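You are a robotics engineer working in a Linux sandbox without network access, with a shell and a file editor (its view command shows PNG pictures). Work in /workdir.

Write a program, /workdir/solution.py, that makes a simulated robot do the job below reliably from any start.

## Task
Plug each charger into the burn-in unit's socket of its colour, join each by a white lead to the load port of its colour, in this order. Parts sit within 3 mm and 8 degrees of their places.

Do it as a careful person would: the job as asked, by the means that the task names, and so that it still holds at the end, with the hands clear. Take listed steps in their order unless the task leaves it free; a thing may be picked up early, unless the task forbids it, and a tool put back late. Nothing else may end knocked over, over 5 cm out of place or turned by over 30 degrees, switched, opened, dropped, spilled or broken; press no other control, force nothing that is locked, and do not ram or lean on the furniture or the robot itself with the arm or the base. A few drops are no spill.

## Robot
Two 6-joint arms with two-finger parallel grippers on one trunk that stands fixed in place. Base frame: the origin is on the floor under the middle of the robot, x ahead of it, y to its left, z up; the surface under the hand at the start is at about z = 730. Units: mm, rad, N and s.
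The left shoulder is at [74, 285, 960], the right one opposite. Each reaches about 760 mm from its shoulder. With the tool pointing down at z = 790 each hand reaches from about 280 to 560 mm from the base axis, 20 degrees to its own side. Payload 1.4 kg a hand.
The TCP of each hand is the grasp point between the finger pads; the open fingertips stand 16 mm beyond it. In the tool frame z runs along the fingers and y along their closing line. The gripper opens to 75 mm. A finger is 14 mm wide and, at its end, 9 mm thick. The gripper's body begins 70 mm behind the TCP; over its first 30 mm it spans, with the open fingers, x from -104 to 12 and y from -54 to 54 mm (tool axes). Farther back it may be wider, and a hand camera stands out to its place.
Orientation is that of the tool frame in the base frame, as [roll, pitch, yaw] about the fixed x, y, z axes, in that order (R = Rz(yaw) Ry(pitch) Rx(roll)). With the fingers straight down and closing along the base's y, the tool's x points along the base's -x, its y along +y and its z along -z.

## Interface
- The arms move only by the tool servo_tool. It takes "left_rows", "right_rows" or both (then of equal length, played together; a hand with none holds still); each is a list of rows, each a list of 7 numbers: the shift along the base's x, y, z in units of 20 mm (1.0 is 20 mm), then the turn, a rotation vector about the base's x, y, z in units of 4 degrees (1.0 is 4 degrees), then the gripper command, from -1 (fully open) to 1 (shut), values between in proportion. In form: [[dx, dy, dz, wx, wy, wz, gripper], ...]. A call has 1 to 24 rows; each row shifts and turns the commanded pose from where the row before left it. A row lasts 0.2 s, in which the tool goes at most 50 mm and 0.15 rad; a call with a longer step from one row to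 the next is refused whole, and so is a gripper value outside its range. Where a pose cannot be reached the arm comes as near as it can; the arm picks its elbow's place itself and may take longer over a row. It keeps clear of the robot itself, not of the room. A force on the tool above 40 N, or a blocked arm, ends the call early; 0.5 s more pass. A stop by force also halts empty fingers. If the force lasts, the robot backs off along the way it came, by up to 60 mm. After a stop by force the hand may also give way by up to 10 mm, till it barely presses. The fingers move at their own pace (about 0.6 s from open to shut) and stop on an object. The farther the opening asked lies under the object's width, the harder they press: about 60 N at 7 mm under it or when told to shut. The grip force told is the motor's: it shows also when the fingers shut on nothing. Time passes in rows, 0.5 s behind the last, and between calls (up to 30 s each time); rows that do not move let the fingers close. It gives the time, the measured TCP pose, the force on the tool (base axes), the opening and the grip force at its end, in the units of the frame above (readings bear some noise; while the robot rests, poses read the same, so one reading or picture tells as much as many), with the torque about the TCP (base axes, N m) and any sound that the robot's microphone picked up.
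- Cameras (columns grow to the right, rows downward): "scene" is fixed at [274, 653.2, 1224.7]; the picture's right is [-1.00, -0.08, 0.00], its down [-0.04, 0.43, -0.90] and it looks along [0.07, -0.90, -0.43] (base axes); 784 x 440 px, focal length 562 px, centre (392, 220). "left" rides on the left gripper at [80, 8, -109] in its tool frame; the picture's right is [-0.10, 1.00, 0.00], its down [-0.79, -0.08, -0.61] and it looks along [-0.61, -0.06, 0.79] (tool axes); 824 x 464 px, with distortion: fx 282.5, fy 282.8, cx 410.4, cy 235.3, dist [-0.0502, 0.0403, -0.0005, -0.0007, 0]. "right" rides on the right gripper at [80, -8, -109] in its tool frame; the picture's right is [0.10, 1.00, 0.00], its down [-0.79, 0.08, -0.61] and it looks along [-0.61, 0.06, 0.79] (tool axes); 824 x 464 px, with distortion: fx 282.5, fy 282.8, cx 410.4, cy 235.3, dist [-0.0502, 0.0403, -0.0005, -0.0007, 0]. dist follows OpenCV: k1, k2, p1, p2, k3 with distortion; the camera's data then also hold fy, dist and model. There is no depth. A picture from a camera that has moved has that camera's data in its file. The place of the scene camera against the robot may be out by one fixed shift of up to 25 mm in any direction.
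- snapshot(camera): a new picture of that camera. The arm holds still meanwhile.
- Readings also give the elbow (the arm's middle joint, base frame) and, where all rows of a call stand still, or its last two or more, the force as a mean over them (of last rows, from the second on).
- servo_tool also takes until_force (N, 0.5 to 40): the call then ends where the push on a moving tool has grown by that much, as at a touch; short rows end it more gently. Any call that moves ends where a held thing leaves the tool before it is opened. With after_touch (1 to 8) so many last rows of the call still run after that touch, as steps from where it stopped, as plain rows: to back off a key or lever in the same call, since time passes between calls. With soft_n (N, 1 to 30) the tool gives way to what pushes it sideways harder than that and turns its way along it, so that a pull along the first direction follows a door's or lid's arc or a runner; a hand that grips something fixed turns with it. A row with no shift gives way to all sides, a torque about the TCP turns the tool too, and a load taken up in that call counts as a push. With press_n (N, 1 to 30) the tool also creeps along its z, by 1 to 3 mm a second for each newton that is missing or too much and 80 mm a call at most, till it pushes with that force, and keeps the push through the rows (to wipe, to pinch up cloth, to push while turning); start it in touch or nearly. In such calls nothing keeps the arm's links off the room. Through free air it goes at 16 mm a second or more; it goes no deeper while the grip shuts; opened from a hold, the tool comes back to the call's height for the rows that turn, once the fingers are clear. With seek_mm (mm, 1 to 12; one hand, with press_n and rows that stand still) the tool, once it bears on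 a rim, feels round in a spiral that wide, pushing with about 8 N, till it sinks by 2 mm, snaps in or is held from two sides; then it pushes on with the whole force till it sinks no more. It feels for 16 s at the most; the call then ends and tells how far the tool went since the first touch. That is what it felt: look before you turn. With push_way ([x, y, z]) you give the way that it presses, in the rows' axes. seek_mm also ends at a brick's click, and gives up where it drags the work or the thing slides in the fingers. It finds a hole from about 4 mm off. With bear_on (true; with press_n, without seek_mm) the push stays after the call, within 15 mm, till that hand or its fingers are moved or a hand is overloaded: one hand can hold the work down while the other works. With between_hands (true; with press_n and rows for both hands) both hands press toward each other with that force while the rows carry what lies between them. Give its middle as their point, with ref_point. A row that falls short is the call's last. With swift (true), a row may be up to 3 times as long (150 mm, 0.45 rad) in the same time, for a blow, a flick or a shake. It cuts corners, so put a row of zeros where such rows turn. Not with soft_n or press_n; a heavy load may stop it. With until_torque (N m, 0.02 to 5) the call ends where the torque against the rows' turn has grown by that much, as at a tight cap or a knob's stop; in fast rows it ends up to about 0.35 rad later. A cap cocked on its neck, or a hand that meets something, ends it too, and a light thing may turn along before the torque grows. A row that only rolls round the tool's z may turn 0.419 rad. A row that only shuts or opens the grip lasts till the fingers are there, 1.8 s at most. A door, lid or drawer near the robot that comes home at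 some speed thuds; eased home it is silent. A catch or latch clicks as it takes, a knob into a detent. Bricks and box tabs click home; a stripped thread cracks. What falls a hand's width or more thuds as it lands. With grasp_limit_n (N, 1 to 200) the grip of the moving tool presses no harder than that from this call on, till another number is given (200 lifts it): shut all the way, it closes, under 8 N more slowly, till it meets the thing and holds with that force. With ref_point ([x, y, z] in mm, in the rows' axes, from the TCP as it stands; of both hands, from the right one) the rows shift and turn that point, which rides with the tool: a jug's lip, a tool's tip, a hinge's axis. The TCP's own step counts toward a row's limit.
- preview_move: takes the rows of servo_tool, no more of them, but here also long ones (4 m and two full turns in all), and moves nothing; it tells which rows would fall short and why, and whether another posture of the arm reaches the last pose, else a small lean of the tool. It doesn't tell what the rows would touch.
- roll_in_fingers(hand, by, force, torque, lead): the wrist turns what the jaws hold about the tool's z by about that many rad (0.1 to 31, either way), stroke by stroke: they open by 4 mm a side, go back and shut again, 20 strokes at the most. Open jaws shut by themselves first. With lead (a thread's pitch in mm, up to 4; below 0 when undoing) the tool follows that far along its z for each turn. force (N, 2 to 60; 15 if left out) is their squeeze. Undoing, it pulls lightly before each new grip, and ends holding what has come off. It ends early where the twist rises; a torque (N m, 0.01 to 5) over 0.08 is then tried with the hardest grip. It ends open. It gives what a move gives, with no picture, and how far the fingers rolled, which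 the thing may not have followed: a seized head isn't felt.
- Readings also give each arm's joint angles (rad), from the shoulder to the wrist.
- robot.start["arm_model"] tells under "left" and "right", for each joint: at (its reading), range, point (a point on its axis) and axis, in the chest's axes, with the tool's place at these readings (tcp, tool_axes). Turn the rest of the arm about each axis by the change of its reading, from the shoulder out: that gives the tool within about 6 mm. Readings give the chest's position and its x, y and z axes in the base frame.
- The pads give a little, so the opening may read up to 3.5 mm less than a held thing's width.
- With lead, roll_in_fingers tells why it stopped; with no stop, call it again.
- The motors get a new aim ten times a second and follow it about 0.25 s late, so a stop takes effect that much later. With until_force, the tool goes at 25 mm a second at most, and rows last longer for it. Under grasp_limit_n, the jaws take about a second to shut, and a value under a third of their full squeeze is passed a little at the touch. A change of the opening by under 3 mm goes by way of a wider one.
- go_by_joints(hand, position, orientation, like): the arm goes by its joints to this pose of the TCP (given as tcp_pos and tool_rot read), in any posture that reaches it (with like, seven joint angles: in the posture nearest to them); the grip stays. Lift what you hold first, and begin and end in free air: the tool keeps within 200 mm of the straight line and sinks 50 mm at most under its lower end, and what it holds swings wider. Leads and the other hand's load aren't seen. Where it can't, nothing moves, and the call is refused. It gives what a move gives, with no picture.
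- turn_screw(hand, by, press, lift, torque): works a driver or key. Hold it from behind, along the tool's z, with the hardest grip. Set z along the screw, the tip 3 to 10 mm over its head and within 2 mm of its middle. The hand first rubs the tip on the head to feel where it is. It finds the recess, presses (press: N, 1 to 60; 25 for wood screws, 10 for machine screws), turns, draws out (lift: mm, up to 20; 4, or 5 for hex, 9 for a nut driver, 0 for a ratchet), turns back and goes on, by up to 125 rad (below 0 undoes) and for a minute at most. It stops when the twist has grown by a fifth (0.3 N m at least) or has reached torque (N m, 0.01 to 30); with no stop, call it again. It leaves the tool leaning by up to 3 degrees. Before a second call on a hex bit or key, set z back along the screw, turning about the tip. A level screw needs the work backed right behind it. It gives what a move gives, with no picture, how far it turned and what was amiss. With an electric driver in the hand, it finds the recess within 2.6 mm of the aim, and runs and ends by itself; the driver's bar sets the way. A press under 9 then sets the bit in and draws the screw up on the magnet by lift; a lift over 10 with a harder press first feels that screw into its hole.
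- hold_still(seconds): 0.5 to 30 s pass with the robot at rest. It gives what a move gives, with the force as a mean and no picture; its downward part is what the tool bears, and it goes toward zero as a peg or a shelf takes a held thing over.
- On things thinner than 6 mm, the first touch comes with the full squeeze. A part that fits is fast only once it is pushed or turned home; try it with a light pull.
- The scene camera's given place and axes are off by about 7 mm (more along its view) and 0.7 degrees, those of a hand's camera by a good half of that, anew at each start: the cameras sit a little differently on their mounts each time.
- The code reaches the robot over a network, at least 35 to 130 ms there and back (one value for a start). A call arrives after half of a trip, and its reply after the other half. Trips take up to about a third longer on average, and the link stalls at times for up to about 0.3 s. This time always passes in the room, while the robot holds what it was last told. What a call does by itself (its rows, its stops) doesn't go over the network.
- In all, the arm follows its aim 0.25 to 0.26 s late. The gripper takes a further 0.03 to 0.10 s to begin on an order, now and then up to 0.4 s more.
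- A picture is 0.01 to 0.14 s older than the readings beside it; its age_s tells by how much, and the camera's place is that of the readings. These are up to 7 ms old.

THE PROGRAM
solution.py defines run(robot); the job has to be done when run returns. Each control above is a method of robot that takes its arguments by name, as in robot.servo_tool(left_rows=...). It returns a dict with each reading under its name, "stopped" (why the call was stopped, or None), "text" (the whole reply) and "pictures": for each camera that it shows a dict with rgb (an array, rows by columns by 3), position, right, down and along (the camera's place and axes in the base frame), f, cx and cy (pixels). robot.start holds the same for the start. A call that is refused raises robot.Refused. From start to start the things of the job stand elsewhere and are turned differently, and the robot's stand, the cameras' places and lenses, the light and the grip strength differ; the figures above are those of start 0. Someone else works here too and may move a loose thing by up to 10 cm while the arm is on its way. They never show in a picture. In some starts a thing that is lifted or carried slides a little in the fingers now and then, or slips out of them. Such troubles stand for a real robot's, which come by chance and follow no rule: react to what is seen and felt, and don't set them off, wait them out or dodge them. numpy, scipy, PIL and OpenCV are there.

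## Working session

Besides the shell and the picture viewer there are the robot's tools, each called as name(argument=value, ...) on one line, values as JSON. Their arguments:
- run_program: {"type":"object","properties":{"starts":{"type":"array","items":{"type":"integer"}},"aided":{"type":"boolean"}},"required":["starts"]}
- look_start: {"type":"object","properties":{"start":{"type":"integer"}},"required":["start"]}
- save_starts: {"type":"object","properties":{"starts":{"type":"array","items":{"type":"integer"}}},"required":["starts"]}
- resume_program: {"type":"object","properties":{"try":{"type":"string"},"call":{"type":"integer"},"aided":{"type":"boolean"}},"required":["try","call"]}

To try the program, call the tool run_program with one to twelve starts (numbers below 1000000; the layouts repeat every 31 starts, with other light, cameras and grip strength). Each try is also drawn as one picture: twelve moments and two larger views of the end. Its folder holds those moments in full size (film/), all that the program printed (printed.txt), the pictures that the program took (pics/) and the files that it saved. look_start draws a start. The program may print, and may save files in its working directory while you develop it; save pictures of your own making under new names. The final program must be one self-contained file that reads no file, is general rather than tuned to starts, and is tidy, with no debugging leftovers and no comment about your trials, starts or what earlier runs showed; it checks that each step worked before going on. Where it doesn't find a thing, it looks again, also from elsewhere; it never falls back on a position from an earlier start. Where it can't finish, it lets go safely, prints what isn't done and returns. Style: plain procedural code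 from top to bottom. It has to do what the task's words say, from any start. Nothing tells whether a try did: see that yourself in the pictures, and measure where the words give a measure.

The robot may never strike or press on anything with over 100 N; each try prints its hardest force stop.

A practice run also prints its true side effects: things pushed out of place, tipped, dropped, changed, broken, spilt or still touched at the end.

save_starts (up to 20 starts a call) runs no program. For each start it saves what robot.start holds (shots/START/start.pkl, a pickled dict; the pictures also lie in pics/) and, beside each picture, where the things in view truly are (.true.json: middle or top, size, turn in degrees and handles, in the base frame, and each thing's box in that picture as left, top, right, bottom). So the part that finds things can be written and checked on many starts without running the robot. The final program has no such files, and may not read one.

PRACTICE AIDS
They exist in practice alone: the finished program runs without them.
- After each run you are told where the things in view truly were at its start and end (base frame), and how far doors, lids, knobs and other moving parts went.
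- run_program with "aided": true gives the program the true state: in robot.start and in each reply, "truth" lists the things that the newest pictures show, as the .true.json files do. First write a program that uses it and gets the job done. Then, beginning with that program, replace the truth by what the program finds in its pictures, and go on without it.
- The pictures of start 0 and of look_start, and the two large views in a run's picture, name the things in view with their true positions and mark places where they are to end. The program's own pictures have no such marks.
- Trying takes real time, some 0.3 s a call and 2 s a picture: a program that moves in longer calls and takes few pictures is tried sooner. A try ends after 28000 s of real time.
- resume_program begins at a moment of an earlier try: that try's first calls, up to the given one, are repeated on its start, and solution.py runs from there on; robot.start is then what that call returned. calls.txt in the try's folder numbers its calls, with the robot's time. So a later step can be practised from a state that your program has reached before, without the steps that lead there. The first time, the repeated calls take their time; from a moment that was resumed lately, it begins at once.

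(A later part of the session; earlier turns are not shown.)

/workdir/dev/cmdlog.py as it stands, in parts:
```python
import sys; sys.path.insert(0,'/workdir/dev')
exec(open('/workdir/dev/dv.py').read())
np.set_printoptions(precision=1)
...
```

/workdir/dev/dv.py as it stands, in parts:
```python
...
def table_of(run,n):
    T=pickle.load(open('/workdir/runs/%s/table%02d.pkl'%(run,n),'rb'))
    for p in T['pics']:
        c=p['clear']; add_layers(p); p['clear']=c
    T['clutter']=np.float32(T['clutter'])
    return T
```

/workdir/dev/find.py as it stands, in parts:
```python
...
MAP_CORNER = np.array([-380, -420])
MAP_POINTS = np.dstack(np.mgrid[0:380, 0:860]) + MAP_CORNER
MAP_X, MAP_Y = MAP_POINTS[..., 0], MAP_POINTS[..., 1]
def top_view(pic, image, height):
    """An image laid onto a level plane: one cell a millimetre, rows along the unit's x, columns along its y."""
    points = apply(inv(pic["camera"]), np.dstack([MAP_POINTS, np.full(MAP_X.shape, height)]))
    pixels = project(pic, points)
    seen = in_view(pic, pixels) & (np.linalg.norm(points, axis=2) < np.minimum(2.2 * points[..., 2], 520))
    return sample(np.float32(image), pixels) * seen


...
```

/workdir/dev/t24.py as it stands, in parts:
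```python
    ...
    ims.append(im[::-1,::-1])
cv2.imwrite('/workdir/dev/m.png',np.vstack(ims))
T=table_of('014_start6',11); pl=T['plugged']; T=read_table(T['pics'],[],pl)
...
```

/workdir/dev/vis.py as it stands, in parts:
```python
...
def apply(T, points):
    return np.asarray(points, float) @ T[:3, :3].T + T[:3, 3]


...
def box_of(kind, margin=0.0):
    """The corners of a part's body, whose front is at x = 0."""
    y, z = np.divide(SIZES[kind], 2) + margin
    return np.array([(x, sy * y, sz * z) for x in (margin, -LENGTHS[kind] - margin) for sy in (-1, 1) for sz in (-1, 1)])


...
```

View /workdir/runs/016_start4/film.png

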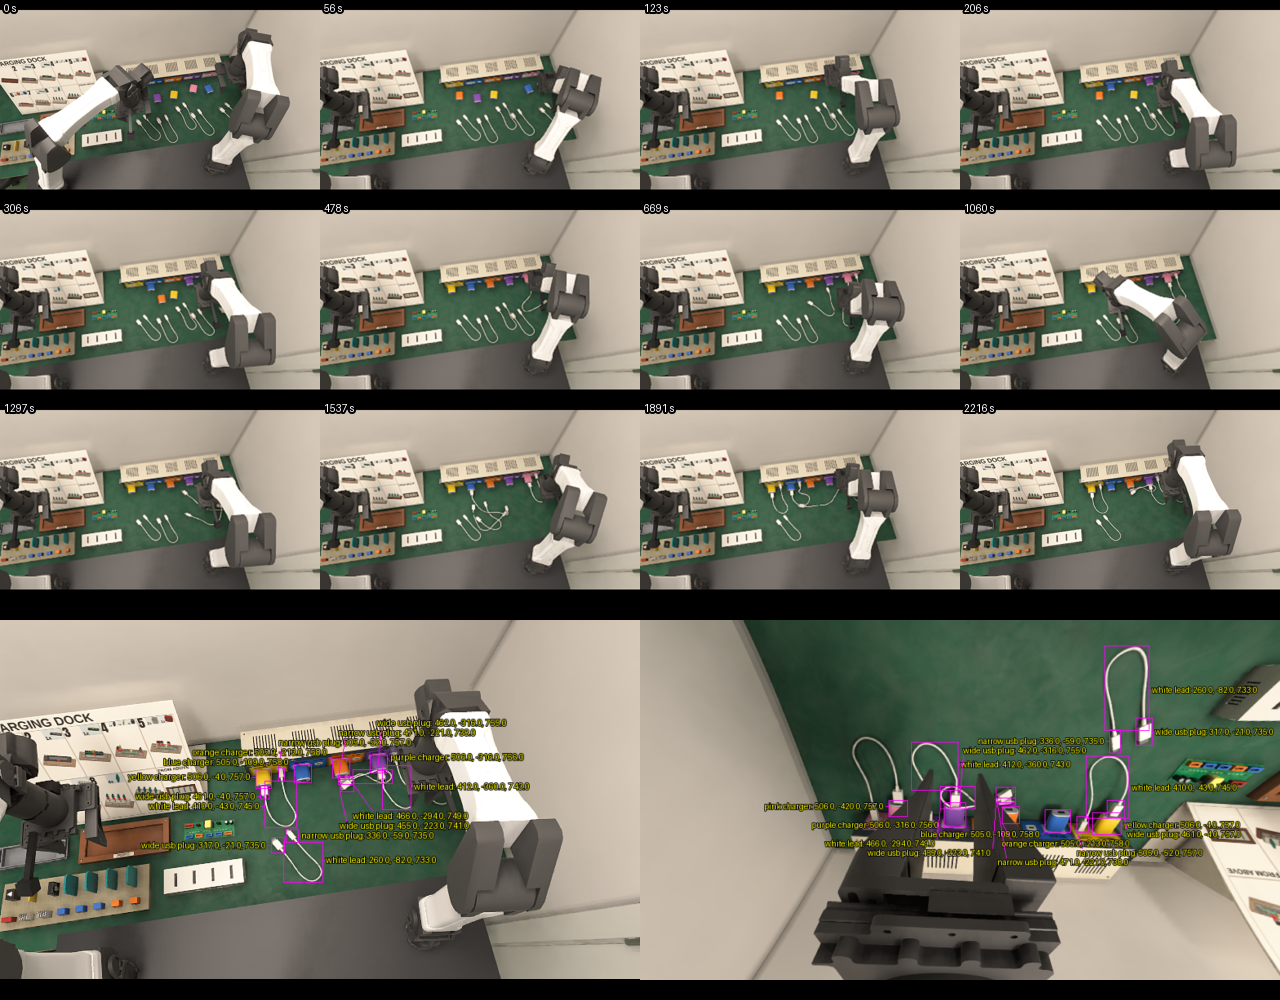

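```bash
cd /workdir && cat > dev/tv.py <<'E'
import sys
exec(open('/workdir/dev/dv.py').read())
run=sys.argv[1]; ims=[]
for n in map(int,sys.argv[2].split(',')):
    T=table_of(run,n)
    acc=np.zeros(MAP_X.shape+(3,)); w=np.zeros(MAP_X.shape)
    for p in T['pics']:
        seen=top_view(p,p['clear'],4)>0.5
        d=np.linalg.norm(MAP_POINTS-p['camera'][:2,3],axis=2)
        ww=seen*np.exp(-d/12.)
        acc+=np.dstack([top_view(p,p['rgb'][...,k],4) for k in (2,1,0)])*ww[...,None]; w+=ww
    im=(255*(np.clip(acc/np.maximum(w,1e-30)[...,None],0,255)/255)**0.7).astype('u1')
    im=cv2.resize(im,None,fx=2,fy=2)
    for t in T['lying']+T['plugged']:
        c=apply(t['pose'],box_of(t['kind']))[:,:2]
        cv2.polylines(im,[cv2.convexHull(np.int32((c-MAP_CORNER)[:,::-1]*2))],True,(0,0,255) if t['kind']=='wide' else (255,255,0),1)
    im=im[::-1,::-1][:660,280:1560].copy(); im=cv2.resize(im,None,fx=0.6,fy=0.6,interpolation=cv2.INTER_AREA); cv2.putText(im,'#%d'%n,(5,20),0,0.7,(0,255,255),2); ims.append(im)
while len(ims)%2: ims.append(0*ims[0])
cv2.imwrite('/workdir/dev/m.png',np.vstack([np.hstack(ims[i:i+2]) for i in range(0,len(ims),2)]))
E
python dev/tv.py 016_start4 11,12,14,15,16,26
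```

```text
(no output)
```

View /workdir/dev/m.png

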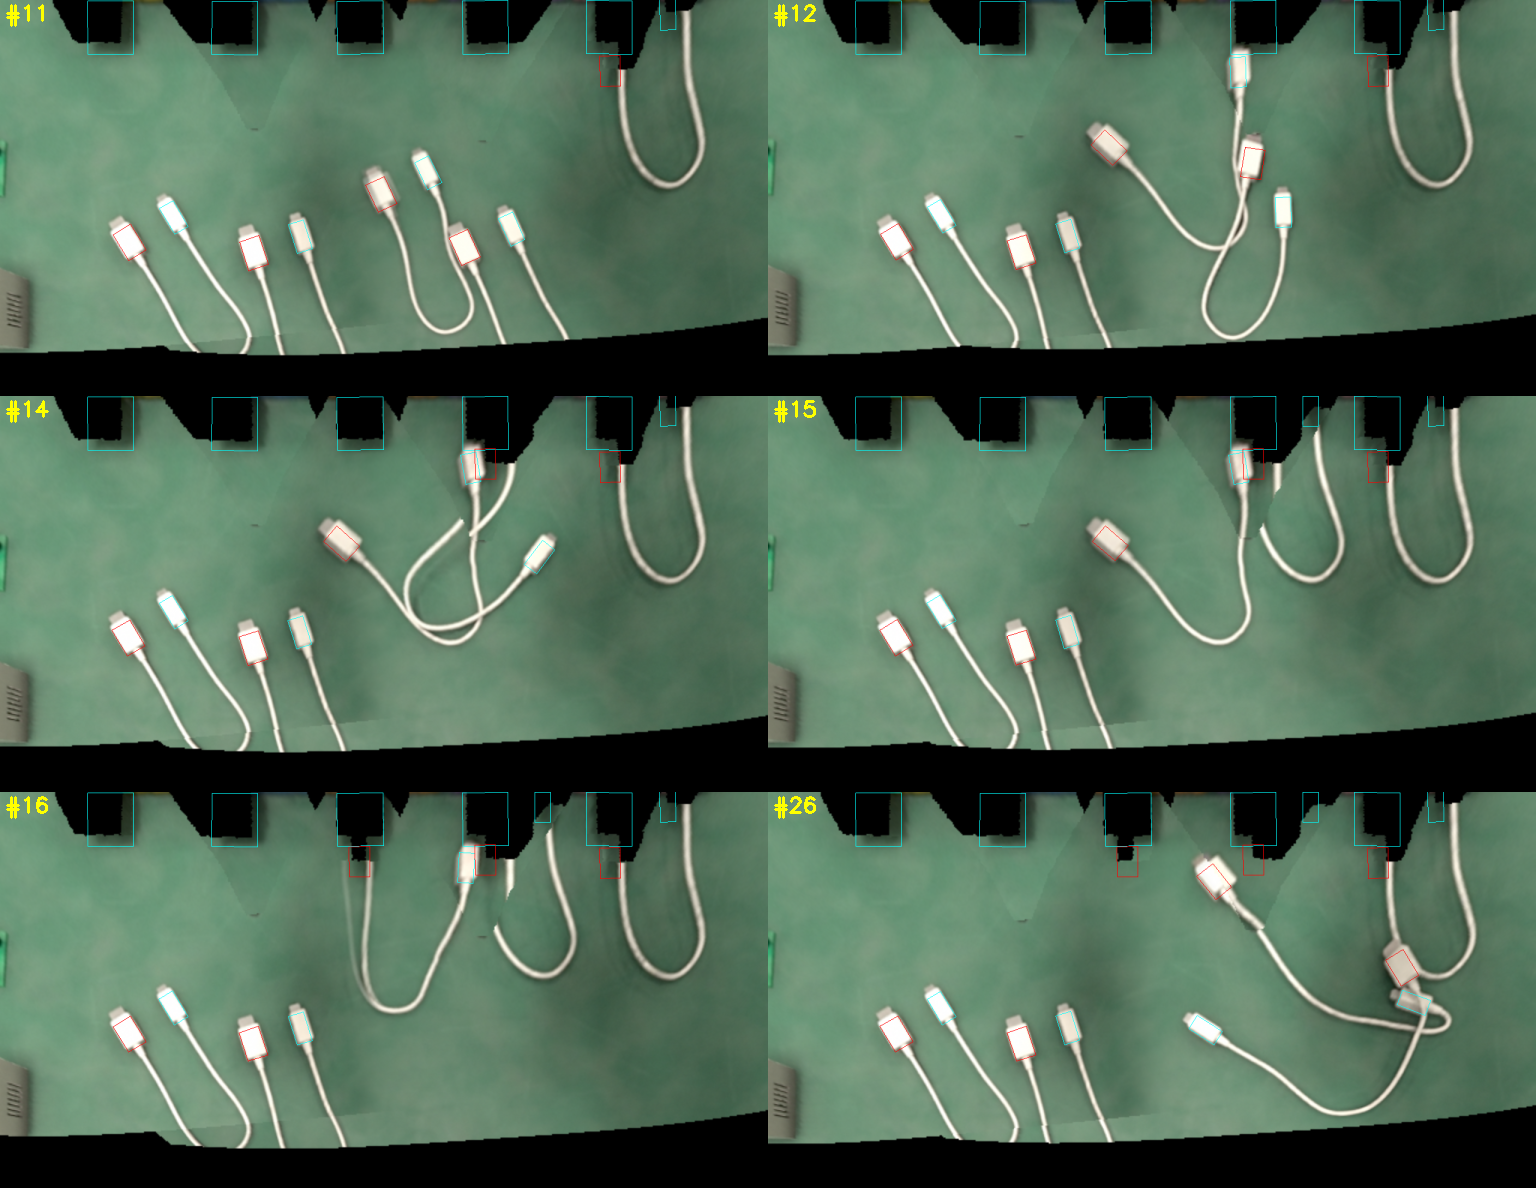

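```bash
cd /workdir && awk '{ if ($1 ~ /^[0-9]+$/) n=$1; if (n>=900 && n<=1050) print }' runs/016_start7/out.txt | grep -v "seated\|SURVEY" | cut -c1-170; python dev/tv.py 016_start7 27,28,29,30
```

```text
  table #30 wi(-111,208,-7)84 na(-148,185,5)90
PLUG IN wide None [-111.8  208.6   -7.1] to 207 right overlap 0 attempt 1
906  pick U0.71 14.6 q0.81 [-107.7  214.3    5.9  -11. ] off [  8.2 -13.   58.1  -4.   -1.1   3. ] F [-0.5  0.1  0.6] wi[396, -2, 735] y-7.0 t90
908  pick U0.78 13.0 q0.82 [-108.5  209.6    6.4   -8.1] off [ 6.7 -5.3 14.7 -0.5 -0.6 -1.4] F [-0.6 -1.5  0.6] wi[396, -2, 735] y-7.0 t90
910  pick U0.84 14.8 q0.60 [-108.6  209.3    3.1  -10.8] off [-13.6  -0.3  17.1   0.2  -0.2   4.4] F [ 1.4  0.7 -0.5] wi[396, -2, 735] y-7.0 t90
912  pick U0.77 6.3 q0.70 [-109.   208.2    5.7   -7.1] off [ 4.1  7.4 17.   1.2  0.5 -3.5] F [-0.8 -0.9  0.5] wi[396, -2, 735] y-7.0 t90
914  pick U0.87 6.9 q0.52 [-108.9  209.     3.1   -6.9] off [-7.  -5.3 12.5 -0.6  0.1 -0.7] F [ 1.2  1.9 -0.9] wi[396, -3, 735] y-8.0 t90
916  pick U0.81 6.8 q0.68 [-109.1  207.4    5.4   -8.5] off [ 7.6  0.3 16.7  0.1 -0.3  1. ] F [-0.9  0.   0.1] wi[396, -3, 735] y-8.0 t90
  table #31 wi(-110,206,-8)93 na(-147,183,5)92
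PLUG IN wide None [-110.8  207.    -8.3] to 207 right overlap 5 attempt 2
SET ASIDE right wide None [-110.8  207.    -8.3] [-115.  223.    0.] [-18.5   0.  160. ] 0
932  pick U0.81 20.6 q0.74 [-110.6  211.3    3.4   -8.8] off [  9.1 -22.8  59.4  -4.5  -1.8   2.2] F [0.7 0.6 0.7] wi[396, -3, 735] y-8.0 t90
934  pick U0.90 8.6 q0.90 [-111.5  207.2    3.6   -8.6] off [ 5.  -5.5 14.4 -0.8  0.1  0.7] F [-1.1 -2.1  0.7] wi[396, -3, 735] y-9.0 t90
936  pick U0.90 2.9 q0.79 [-111.8  208.8    2.6   -7.9] off [-0.9 -0.8 14.  -0.1 -0.  -0.7] F [0.3 1.4 0.5] wi[396, -3, 735] y-9.0 t90
937    STOP right stopped in row 19 (right hand): the force on the tool changed by as much as was asked; the commanded pose now lies on the row's line, as far along as th
938  pick U0.91 0.9 q0.90 [-112.3  207.9    3.1   -8.3] off [ 1.   2.5  2.8  0.4 -0.3 -0.2] F [-0.6 -0.4  2.6] wi[396, -3, 735] y-9.0 t90
  straddled [-1.  -2.5 -2.7  0.3]
  gripped 15.6
944    STOP right stopped in row 16 (right hand): the force on the tool changed by as much as was asked; the commanded pose now lies on the row's line, as far along as th
  table #32 wi(-117,222,-5)79 na(-140,179,-12)95
PLUG IN wide None [-117.7  222.7   -5.1] to 207 right overlap 0 attempt 3
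960  pick U0.71 22.9 q0.82 [-117.   229.1    6.4   -8.3] off [ 14.7 -21.8  49.8  -5.2  -0.9   3.3] F [ 0.3  0.5 -0.1] wi[389, 12, 735] y-5.0 t90
962  pick U0.85 16.9 q0.26 [-117.2  227.9    5.5   -5.8] off [  2.7 -10.5  16.3   0.8  -2.8   0.1] F [0.7 0.1 1.3] wi[389, 12, 735] y-5.0 t90
  table #33 wi(-118,223,-5)83 na(-140,179,-12)97
PLUG IN narrow None [-140.6  179.4  -12.1] to 159 right overlap 0 attempt 0
976  pick U0.73 21.1 q0.89 [-139.8  186.5    6.1  -15.1] off [ 14.5 -22.   54.   -5.4  -0.9   3.2] F [-0.6 -1.2  1. ] na[364, -29, 735] y-12.0 t90
978  pick U0.89 14.7 q0.31 [-140.9  180.8    5.8  -21.3] off [  6.6   0.3  16.5 -17.   -0.2   8.2] F [-0.6 -2.1  1. ] na[364, -29, 735] y-12.0 t90
  table #34 wi(-117,223,-5)76 na(-141,180,-11)94
PLUG IN narrow None [-141.9  180.3  -11.7] to 159 right overlap 5 attempt 1
SET ASIDE right narrow None [-141.9  180.3  -11.7] [-120.  160.    0.] [-18.5   0.  160. ] 0
994  pick U0.96 22.7 q0.77 [-141.9  180.3    6.2  -11.8] off [  9.7 -22.   56.2  -4.2  -1.3   2.7] F [-0.6 -0.1  1.3] na[364, -29, 735] y-12.0 t90
996  pick U0.95 2.8 q0.93 [-142.   180.2    5.9  -11.9] off [ 3.4 -5.5 15.2 -0.9 -0.7 -0.4] F [ 0.4 -0.4  0.8] na[364, -29, 735] y-12.0 t90
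998  pick U0.94 2.1 q0.96 [-142.   180.5    5.7  -11.9] off [ 1.5 -0.  13.4 -0.1 -0.5 -0.3] F [-1.6 -0.9  1.1] na[364, -29, 735] y-12.0 t90
999    STOP right stopped in row 16 (right hand): the force on the tool changed by as much as was asked; the commanded pose now lies on the row's line, as far along as th
1000  pick U0.94 0.7 q0.91 [-142.2  180.5    5.4  -11.9] off [-0.8  1.3  1.9  0.3 -0.1  0. ] F [-0.3 -1.5  2.2] na[364, -29, 735] y-12.0 t90
  straddled [ 0.8 -1.3 -1.9  0.1]
  gripped 11.6
1006    STOP right stopped in row 18 (right hand): the force on the tool changed by as much as was asked; the commanded pose now lies on the row's line, as far along as t
  table #35 wi(-117,222,3)82 na(-120,159,0)94
PLUG IN narrow None [-120.5  159.6   -0.8] to 159 right overlap 0 attempt 2
1022  pick U0.65 17.1 q0.92 [-121.6  167.9    5.7   -4.6] off [  7.4 -22.1  49.4  -4.8  -0.5   2.9] F [-0.9  1.   1.3] na[386, -52, 735] y-1.0 t90
1024  pick U0.79 18.1 q0.38 [-121.6  162.5    6.2   -8.8] off [ 9.  -5.2 13.6 -0.7 -1.6  6.6] F [-1.2 -1.4  0.7] na[386, -52, 735] y-1.0 t90
  table #36 wi(-117,222,3)84 na(-119,160,0)93
PLUG IN narrow None [-119.2  160.3    0.2] to 159 right overlap 5 attempt 3
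1038  pick U0.82 27.1 q0.89 [-119.3  162.     4.9   -1.2] off [  9.7 -19.4  47.9  -4.9   0.    3.4] F [ 0.  -0.1  1.5] na[386, -52, 735] y-1.0 t90
1040  pick U0.89 6.9 q0.86 [-119.3  160.1    4.6   -0.4] off [ 0.2 -4.3 13.9 -0.3  0.1 -0.1] F [-0.5 -0.9  1.2] na[386, -52, 735] y-1.0 t90
1042  pick U0.85 0.4 q0.79 [-119.3  159.8    4.8   -0.7] off [ 0.8  1.2 16.   0.2 -0.1  0.4] F [-0.8 -1.9  1. ] na[386, -52, 735] y-1.0 t90
1043    STOP right stopped in row 16 (right hand): the force on the tool changed by as much as was asked; the commanded pose now lies on the row's line, as far along as t
1044  pick U0.83 1.6 q0.54 [-119.3  159.9    5.    -0.3] off [-1.2 -0.3  2.3 -0.6 -0.5 -0.5] F [-2.7 -0.4  6.7] na[386, -52, 735] y-1.0 t90
  straddled [ 1.2  0.4 -2.3  0.6]
  gripped 11.3
  search 0.74 0.92 [ 0.1  0.  -0.2  0.  -0.9 -0. ]
1048  in hand q0.92 U0.98 6.1 [ 1.2 -2.3  0.6] -> [ 1.4  0.  -2.6  0.  -0.4 -0. ] 11.3 na[407, -49, 778] y-2.0 t70 [42.7 19.4]
1050   tip U0.78 5.5 [-7.1  1.7 -5.7 -0.   0.7  0.4] F [-2.4 -1.5  1. ] na[490, -51, 752] y1.0 t88 snap
```

View /workdir/dev/m.png

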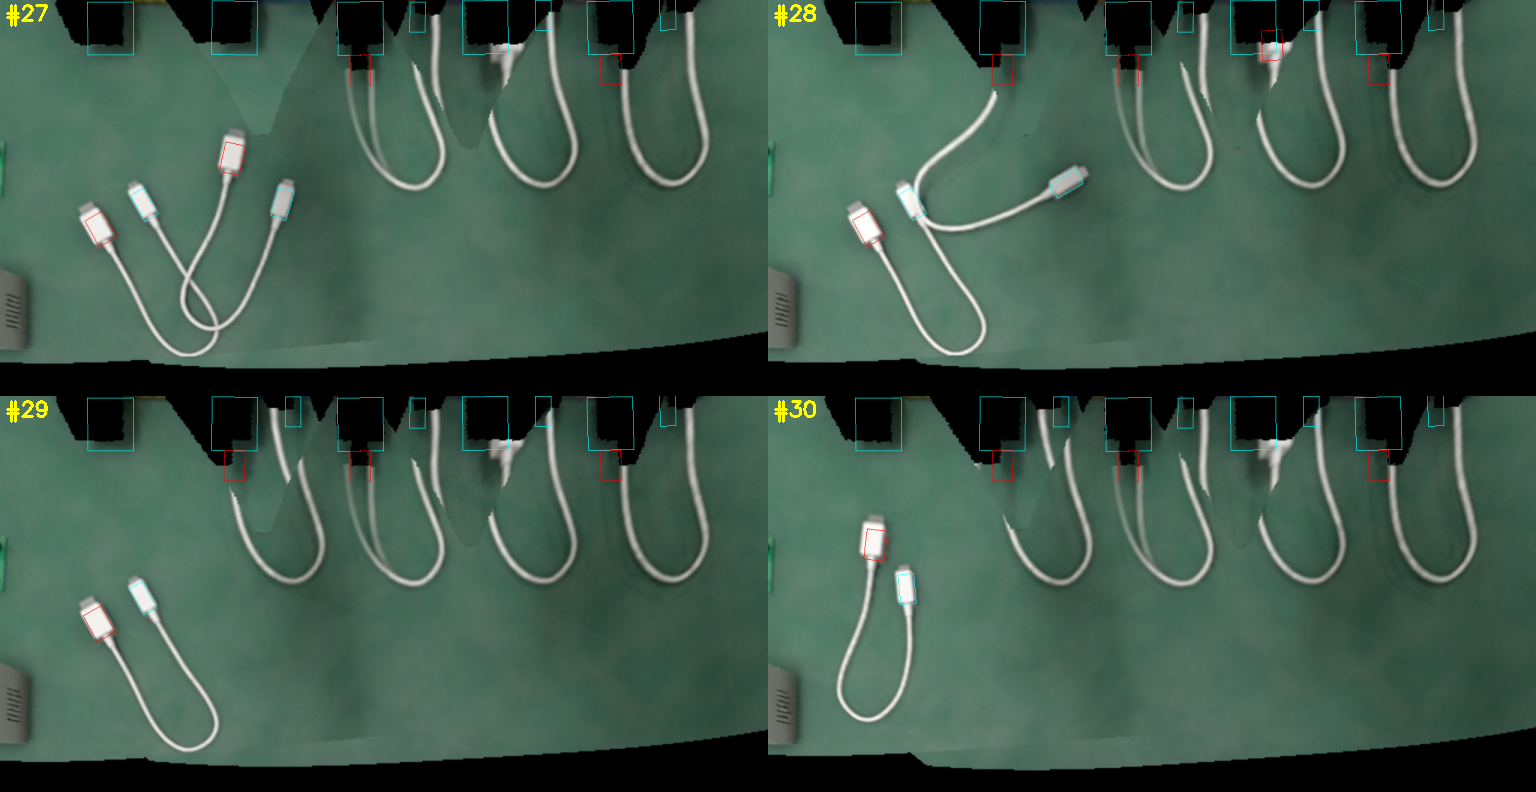

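```bash
cd /workdir && for s in 0 1 2 3 5 6 8 9 11; do python dev/ev.py 016_start$s | grep "charger\|==" | cut -c1-150; done; find runs -name "*.png" | grep -v film.png | wc -l; find runs -name log.pkl | wc -l; ls runs/016_start0
```

```text
== 016_start0
10   S right charger pink [ -40 -128 -3] [ -64. -158. 0.] [-25 0. 160. ] 0 :... G37.1 S.00
31 P charger purple [-49 87 3] to -104 right ov 0 at 0 :... G37.1 H.73(-0.9,-1.4,0.1) -6 3 7 10 12 14 16s S.85 S.06
65 P charger blue [ -53 -219 2] to 104 right ov 0 at 0 :... G37.3 H.70(0.,-1.,-0.2) -6 0 4 9 10 13 15s S.81 S.18
99 P charger pink [ -66 -158 0] to -208 right ov 0 at 0 :... G37.1 H.94(-0.2,-0.9,-0.3) -5 3 7 10 11 13 16s S.86
133   S left charger orange [-64 149 -31] [-74. 49. 0.] [-25 0. 160. ] 0 :... G37.2 S.02
157 P charger yellow [-44 -11 23] to 208 ov at 0 :
157   S right charger yellow [-44 -11 23] [-61. 167. 0.] [-30 0. 140. ] 0 :... G37.1 S.16
180 P charger orange [-71 49 1] to 0 right ov 0 at 0 :.... G37.0 H.85(-1.6,-1.4,0.3) -8 4 9 10 13 15s S.92 S.03
214 P charger yellow [-57 165 0] to 208 left ov 0 at 1 :... G37.2 H.90(-2.2,-2.4,-0.2) -10 0 6 10 11 11 15s S.91
== 016_start1
9   S right charger pink [ -48 -135 -23] [ -60. -174. 0.] [-25 0. 160. ] 0 :... G37.2 S.01
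30 P charger purple [-51 75 12] to -104 right ov 0 at 0 :... G36.9 H.93(-0.3,-1.9,-0.2) -9 2 5 8 11 12 13 15s S.87 S.07
66 P charger blue [ -47 -234 1] to 104 right ov 0 at 0 :... G37.1 H.88(0.9,-1.8,-0.4) -10 4 10 11 12 13 15s S.89 S.04
100 P charger pink [ -58 -174 0] to -208 right ov 0 at 0 :... G37.1 H.97(-0.2,-1.6,0.) -6 2 6 9 10 14s S.88
132   S right charger orange [-42 187 -17] [-75. -55. 0.] [-30 0. 140. ] 0 :..... G37.0 S.03
157 P charger yellow [-73. 7 2] to 208 left ov 0 at 0 :...... G37.3 H.94(-1.3,-1.,-1.1) -4 -1 2 7 9 9 9 10 12 14s S.88 S.03
205 P charger orange [-75 -53 0] to 0 right ov 0 at 0 :... G37.1 H.97(-1.3,-1.5,-0.1) -10 4 10 11 12 15s S.88
== 016_start2
10   S right charger purple [-65 81. 2] [-51. -53. 0.] [-25 0. 160. ] 0 :... G37.1 S.24
31 P charger blue [ -38. -217 -8] to 104 right ov 0 at 0 :... G37.1 H.84(-0.6,-1.,-0.3) -11 4 10 11 14 16s S.92 S.18
63 P charger pink [ -50 -113 23] to -208 right ov 0 at 0 :... G37.1 H.86(-0.4,-1.2,0.2) -8 4 8 11 13 16s S.91 S.10
95 P charger purple [-52 -51 0] to -104 right ov 0 at 0 :... G37.0 H.87(-0.1,-1.3,-0.1) -11 3 9 11 12 13 16s S.89
129   S left charger orange [-60 177 -20] [-74. 81. 0.] [-25 0. 160. ] 0 :... G37.0 S.27
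154 P charger yellow [-66. 19 6] to 208 left ov 0 at 0 :... G37.1 H.95(-2.,-2.8,0.1) -3 2 8 10 10 14s S.93 S.21
188 P charger orange [-73. 81 0] to 0 right ov 0 at 0 :... G37.1 H.67(-1.5,-1.6,0.2) -11 4 9 12 12 14 16s S.92
== 016_start3
10   S right charger pink [ -33 -139 -0] [-134. -193. 0.] [-30 0. 140. ] 0 :... G37.0 S.02
31 P charger purple [-60 47 -28] to -104 right ov 0 at 0 :... G37.2 H.94(-2.4,-2.6,0.6) -9 4 10 12 15s S.86 S.05
61 P charger blue [ -58 -199 40] to 104 right ov 0 at 0 :.... G37.1 H.66(0.6,-1.6,0.3) -8 4 9 11 11 14s S.87 S.20
95 P charger pink [-133 -193 0] to -208 right ov 0 at 0 :.... G37.0 H.98(-0.4,-1.2,-0.1) -5 0 2 7 9 11 13 15s S.86
133   S right charger orange [-68 178. -1] [-52. 38. 0.] [-25 0. 160. ] 0 :..... G37.3 S.20
158 P charger yellow [-70 -27 -8] to 208 left ov 0 at 0 :... G37.1 H.89(-1.9,-2.1,0.1) -5 3 9 11 13 15s S.93 S.04
192 P charger orange [-53. 40 1] to 0 right ov 0 at 0 :... G37.2 H.00(0.6,-1.8,-0.2) -10 3 7 10 11 15s S.91
== 016_start5
10   S right charger pink [ -69 -127 14] [-115. -198. 0.] [-25 0. 160. ] 0 :... G36.9 S.01
31 P charger purple [-59 87 -3] to -104 right ov 0 at 0 :.... G37.1 H.79(-1.3,-1.6,-0.4) -8 2 7 10 10 11 15s S.83 S.05
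67 P charger blue [ -39 -198 -9] to 104 right ov 0 at 0 :..x G37.0 H.86(-0.4,-1.2,-0.9) -7 4 9 10 12 15s S.86 S.18
99 P charger pink [-114 -198 -0] to -208 right ov 0 at 0 :... G37.0 H.60(-3.,-10.7,10.3) -6 -3 -3 -3 -3 -3 H.73(-2.5,-10.1,11.5) -5 -2 -3 -3 -3 -3 H.6
199 P charger pink [ -40. -204 0] to -208 right ov 0 at 1 :... G37.2 H.91(-0.6,-1.2,-0.9) -7 2 6 8 10 10 11 12 13 14s S.82
239   S right charger orange [-38 186 14] [-50. 38. 0.] [-30 0. 140. ] 0 :x
248   S right charger orange [-87 236 29] [-51. 37. 0.] [-25 0. 160. ] 0 :... G37.1 S.03
269 P charger yellow [-49 -23 12] to 208 ov at 0 :
269   S right charger yellow [-49 -23 12] [-64. 203. 0.] [-25 0. 160. ] 0 :... G37.0 S.00
292 P charger orange [-50 37 0] to 0 right ov 0 at 0 :... G37.1 H.79(-1.2,-1.9,-0.2) -8 2 4 8 10 10 10 12 13s S.85 S.04
330 P charger yellow [-60 202 0] to 208 left ov 0 at 1 :.... G37.3 H.92(-0.5,-1.5,0.3) -10 -1 6 10 11 16s S.93
== 016_start6
10 P charger yellow [-54 -7. 15] to 208 ov at 0 :
10   S right charger yellow [-54 -7. 15] [-139. 169. 0.] [-25 0. 160. ] 0 :... G37.1 S.16
34 P charger orange [-68 159 22] to 0 right ov 0 at 0 :... G37.3 H.98(-1.3,-2.4,0.2) -10 3 9 11 13 16s S.91 S.07
66 P charger yellow [-140 170. -0] to 208 left ov 0 at 1 :... G36.8 H.84(0.1,-2.1,-0.3) -9 2 6 9 10 11 15s S.95
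102   S right charger pink [ -39. -131 -0] [ -48. -156. 0.] [-25 0. 160. ] 0 :... G37.0 S.10
123 P charger purple [-57. 71. 19] to -104 right ov 0 at 0 :... G37.2 H.97(-0.3,-1.9,-0.2) -9 3 7 11 12 14 16s S.87 S.07
157 P charger blue [ -56 -230 -19] to 104 right ov 0 at 0 :... G36.9 H.96(-0.7,-1.9,-0.3) -10 4 10 11 16s S.87 S.17
187 P charger pink [ -46 -155 -0] to -208 right ov 0 at 0 :... G37.1 H.97(0.8,-1.2,-0.7) -9 4 8 11 13 15s S.91
== 016_start8
10   S right charger pink [ -39 -123 -12] [-105. -123. 0.] [-30 0. 140. ] 0 :... G37.0 S.01
31 P charger purple [-50 82 16] to -104 right ov 0 at 0 :... G37.0 H.72(0.5,-1.6,0.) -5 2 6 10 12 12 12 14 16s S.88 S.22
69 P charger blue [ -40 -184 -0] to 104 right ov 0 at 0 :... G37.2 H.93(1.4,-1.4,-0.3) -9 0 5 10 11 12 15s S.92 S.21
103 P charger pink [-102. -123 1] to -208 right ov 0 at 0 :... G36.9 H.96(-1.2,-1.2,-0.3) -8 3 8 10 11 13 15s S.89
137   S left charger orange [-36 163 -2] [-74. 48. 0.] [-25 0. 160. ] 0 :.... G36.9 S.05
163 P charger yellow [-36 -12 2] to 208 ov at 0 :
163   S right charger yellow [-36 -12 2] [-74. 151. 0.] [-25 0. 160. ] 0 :.... G37.2 S.05
189 P charger orange [-74 51 1] to 0 right ov 0 at 0 :.... STOP@200 G0.0 S.03
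205 P charger yellow [-72 151 0] to 208 left ov 0 at 1 :... G37.1 H.87(0.3,-2.3,0.2) -10 -1 3 9 11 11 11 13 15s S.95 S.03
245 P charger orange [-72 53 1] to 0 right ov 5 at 1 :
245   S right charger orange [-72 53 1] [-50. 0. 0.] [-25 0. 160. ] 0 :... G37.0 S.16
273 P charger orange [-51 2 0] to 0 right ov 0 at 2 :... G37.3 H.00(-0.,-1.3,-0.1) -5 0 2 5 5 7 10 12 12 13 14s S.88
== 016_start9
10 P charger yellow [-63 16 5] to 208 left ov 0 at 0 :... G37.1 H.81(-1.9,-1.8,0.2) -7 4 8 11 11 13 15s S.94 S.07
46 P charger orange [-76 153 -0] to 0 right ov 0 at 0 :... G37.0 H.00(-1.3,-1.7,-0.5) -9 3 8 10 11 11 15s S.88
80   S right charger purple [-64 84. 1] [-74. -57. 0.] [-25 0. 160. ] 0 :... G37.1 S.11
101 P charger blue [ -42 -208 16] to 104 right ov 0 at 0 :... G36.8 H.94(-0.2,-2.3,-0.3) -8 4 10 11 13 15s S.88 S.19
133 P charger pink [ -65. -117 9] to -208 right ov 0 at 0 :... G36.8 H.00(0.2,-1.1,-1.) -6 3 8 10 11 14 15s S.90 S.02
167 P charger purple [-73 -56 -0. ] to -104 right ov 0 at 0 :... G36.9 H.97(-1.4,-2.2,-0.3) -8 3 8 10 11 13 15s S.88
== 016_start11
10   S right charger pink [ -44. -124 -6] [ -50. -273. 0.] [-25 0. 160. ] 0 :... G37.1 S.14
31 P charger purple [-56 62 -15] to -104 right ov 0 at 0 :... G37.0 H.89(-0.2,-1.9,0.8) -10 3 10 12 12 14 16s S.86 S.10
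65 P charger blue [ -58 -198 10] to 104 right ov 0 at 0 :... G37.3 H.95(-1.,-4.7,4.3) -10 4 9 11 11 14 15s S.90 S.24
99 P charger pink [ -49 -272 0] to -208 right ov 0 at 0 :... G37.2 H.97(0.,-1.2,-0.2) -9 2 6 10 12 13 15s S.89
133   S left charger orange [-51 165 -18] [-74. 57. 0.] [-25 0. 160. ] 0 :... G37.1 S.22
158 P charger yellow [-54 -38 -12] to 208 left ov 0 at 0 :... G37.4 H.68(-2.2,-2.,-0.2) -5 4 8 10 11 14s S.91 S.20
192 P charger orange [-70 58 1] to 0 right ov 0 at 0 :..... G37.1 H.00(1.5,-1.2,-0.6) -12 3 7 10 10 11 12 13 15s S.91
1
48
calls.txt
film.png
log.pkl
out.txt
printed.txt
s1.pkl
solution.py
table01.pkl
table02.pkl
table03.pkl
table04.pkl
table05.pkl
table06.pkl
table07.pkl
table08.pkl
table09.pkl
table10.pkl
table11.pkl
table12.pkl
table13.pkl
table14.pkl
table15.pkl
table16.pkl
table17.pkl
table18.pkl
```

```bash
cd /workdir && for f in vis find ctl act; do cp dev/$f.py dev/old/${f}16.py; done; rm -rf runs/00* runs/01[0-4]*/table* ; python - <<'E'
import re,glob,numpy as np
rows={}
for f in glob.glob('/workdir/runs/016_*/out.txt'):
    for l in open(f):
        m=re.search(r'(pick|tip|in hand|seated\? \w+|SURVEY).*?U([\d.]+) ([\d.]+)',l)
        if m: rows.setdefault(m.group(1),[]).append((float(m.group(2)),float(m.group(3))))
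for k,v in rows.items():
    v=np.array(v); print(k,len(v),np.percentile(v[:,0],[1,5,10,25,50,75,95]).round(2),np.percentile(v[:,1],[50,90,99]).round(1))
g={}
for f in glob.glob('/workdir/runs/016_*/out.txt'):
    for l in open(f):
        if 'gripped' in l: x=float(l.split()[1]); g.setdefault(0 if x<8 else 1 if x<14 else 2 if x<25 else 3,[]).append(x)
for k in g: print(k,len(g[k]),sorted(g[k])[:4],sorted(g[k])[-8:])
E
grep -h "pop" runs/016_*/out.txt | head -5 | cut -c1-200; awk '{ if ($1 ~ /^[0-9]+$/) n=$1; if (n>=189 && n<=204) print }' runs/016_start8/out.txt | cut -c1-260
```

```text
SURVEY 292 [0.86 0.91 0.94 0.98 0.99 1.   1.  ] [ 7.3 13.4 20. ]
pick 831 [0.33 0.76 0.81 0.87 0.92 0.96 0.99] [ 1.8  8.5 19.1]
seated? charger 129 [0.83 0.84 0.86 0.89 0.97 1.   1.  ] [ 6.8  9.1 10.7]
in hand 187 [0.86 0.9  0.94 0.97 0.98 0.99 1.  ] [ 4.4  7.9 11.4]
tip 1064 [0.68 0.71 0.74 0.81 0.85 0.9  0.97] [1.7 4.1 5.9]
seated? wide 240 [0.85 0.89 0.92 0.96 0.98 0.99 1.  ] [ 6.9 13.1 20.3]
seated? narrow 197 [0.83 0.85 0.87 0.92 0.98 0.99 1.  ] [ 6.6 10.8 18.8]
3 86 [36.8, 36.8, 36.8, 36.9] [37.3, 37.3, 37.3, 37.3, 37.3, 37.4, 37.4, 37.5]
2 73 [15.3, 15.4, 15.4, 15.4] [15.8, 15.9, 15.9, 16.0, 16.1, 16.5, 17.2, 18.1]
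1 71 [11.3, 11.3, 11.3, 11.4] [11.8, 11.9, 11.9, 11.9, 11.9, 11.9, 12.0, 12.0]
0 2 [0.0, 1.8] [0.0, 1.8]
672   tip U0.96 1.6 [-6.9 -2.3 -1.9  0.1  0.2 -0.9] F [-1.  -0.9  0.6] wi[446, -109, 756] y-1.0 t89 snappoppoppop
939   tip U0.90 3.3 [-5.9 -2.3 -3.2  0.3  0.3 -0.3] F [-1.4 -0.9 -0.2] wi[447, -319, 753] y0.0 t90 snappop, pop
189 t=354 SURVEY ['U0.99 4.5', 'U1.00 4.3']
  table #7 ye(-72,151,0)94 or(-74,51,1)83 wi(-55,272,0)76 na(-55,230,0)83 wi(-165,141,2)91 na(-162,99,3)88 wi(-143,12,-3)89 na(-146,-29,-4)70 wi(-171,-100,3)90 na(-169,-142,2)92 wi(-90,-236,-1)87 na(-88,-279,2)94
  seated? charger U0.99 4.5 q0.05 [ 0.3  0.1  0.   0.   0.4 -0.1]
PLUG IN charger orange [-74.9  51.6   1.6] to 0 right overlap 0 attempt 0
192  pick U0.98 8.6 q0.95 [-75.5  50.9   9.8   1.3] off [ 0.  -0.3 66.5  2.1  0.5  2.2] F [-0.6 -0.5  0.8] or[481, -61, 740] y1.0 t90
194  pick U0.94 0.7 q0.98 [-75.9  51.    9.9   1.3] off [ 3.  -2.9 22.8 -0.6  0.3  0.7] F [-1.8 -0.7  0.6] or[481, -61, 740] y1.0 t90
196  pick U0.95 1.2 q0.98 [-76.1  51.   10.    1.2] off [-0.2  1.4 22.1 -0.3  0.3  0.5] F [ 0.5  0.  -0.9] or[481, -61, 740] y1.0 t90
197    STOP right stopped in row 23 (right hand): the force on the tool changed by as much as was asked; the commanded pose now lies on the row's line, as far along as the tool got [ 0.3 -0.2  0.6]
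198  pick U0.88 1.4 q0.94 [-76.3  51.   10.1   1.2] off [-1.   0.9  1.3 -0.1  0.1 -0.2] F [ 0.3 -0.2  0.6] or[481, -61, 740] y1.0 t90
  straddled [ 1.  -0.9 -1.3  0.2]
200    STOP right stopped in row 6 (right hand): the held thing left the tool; the commanded pose is now the measured one [-0.1 -0.2  1.2]
  gripped 0.0
```

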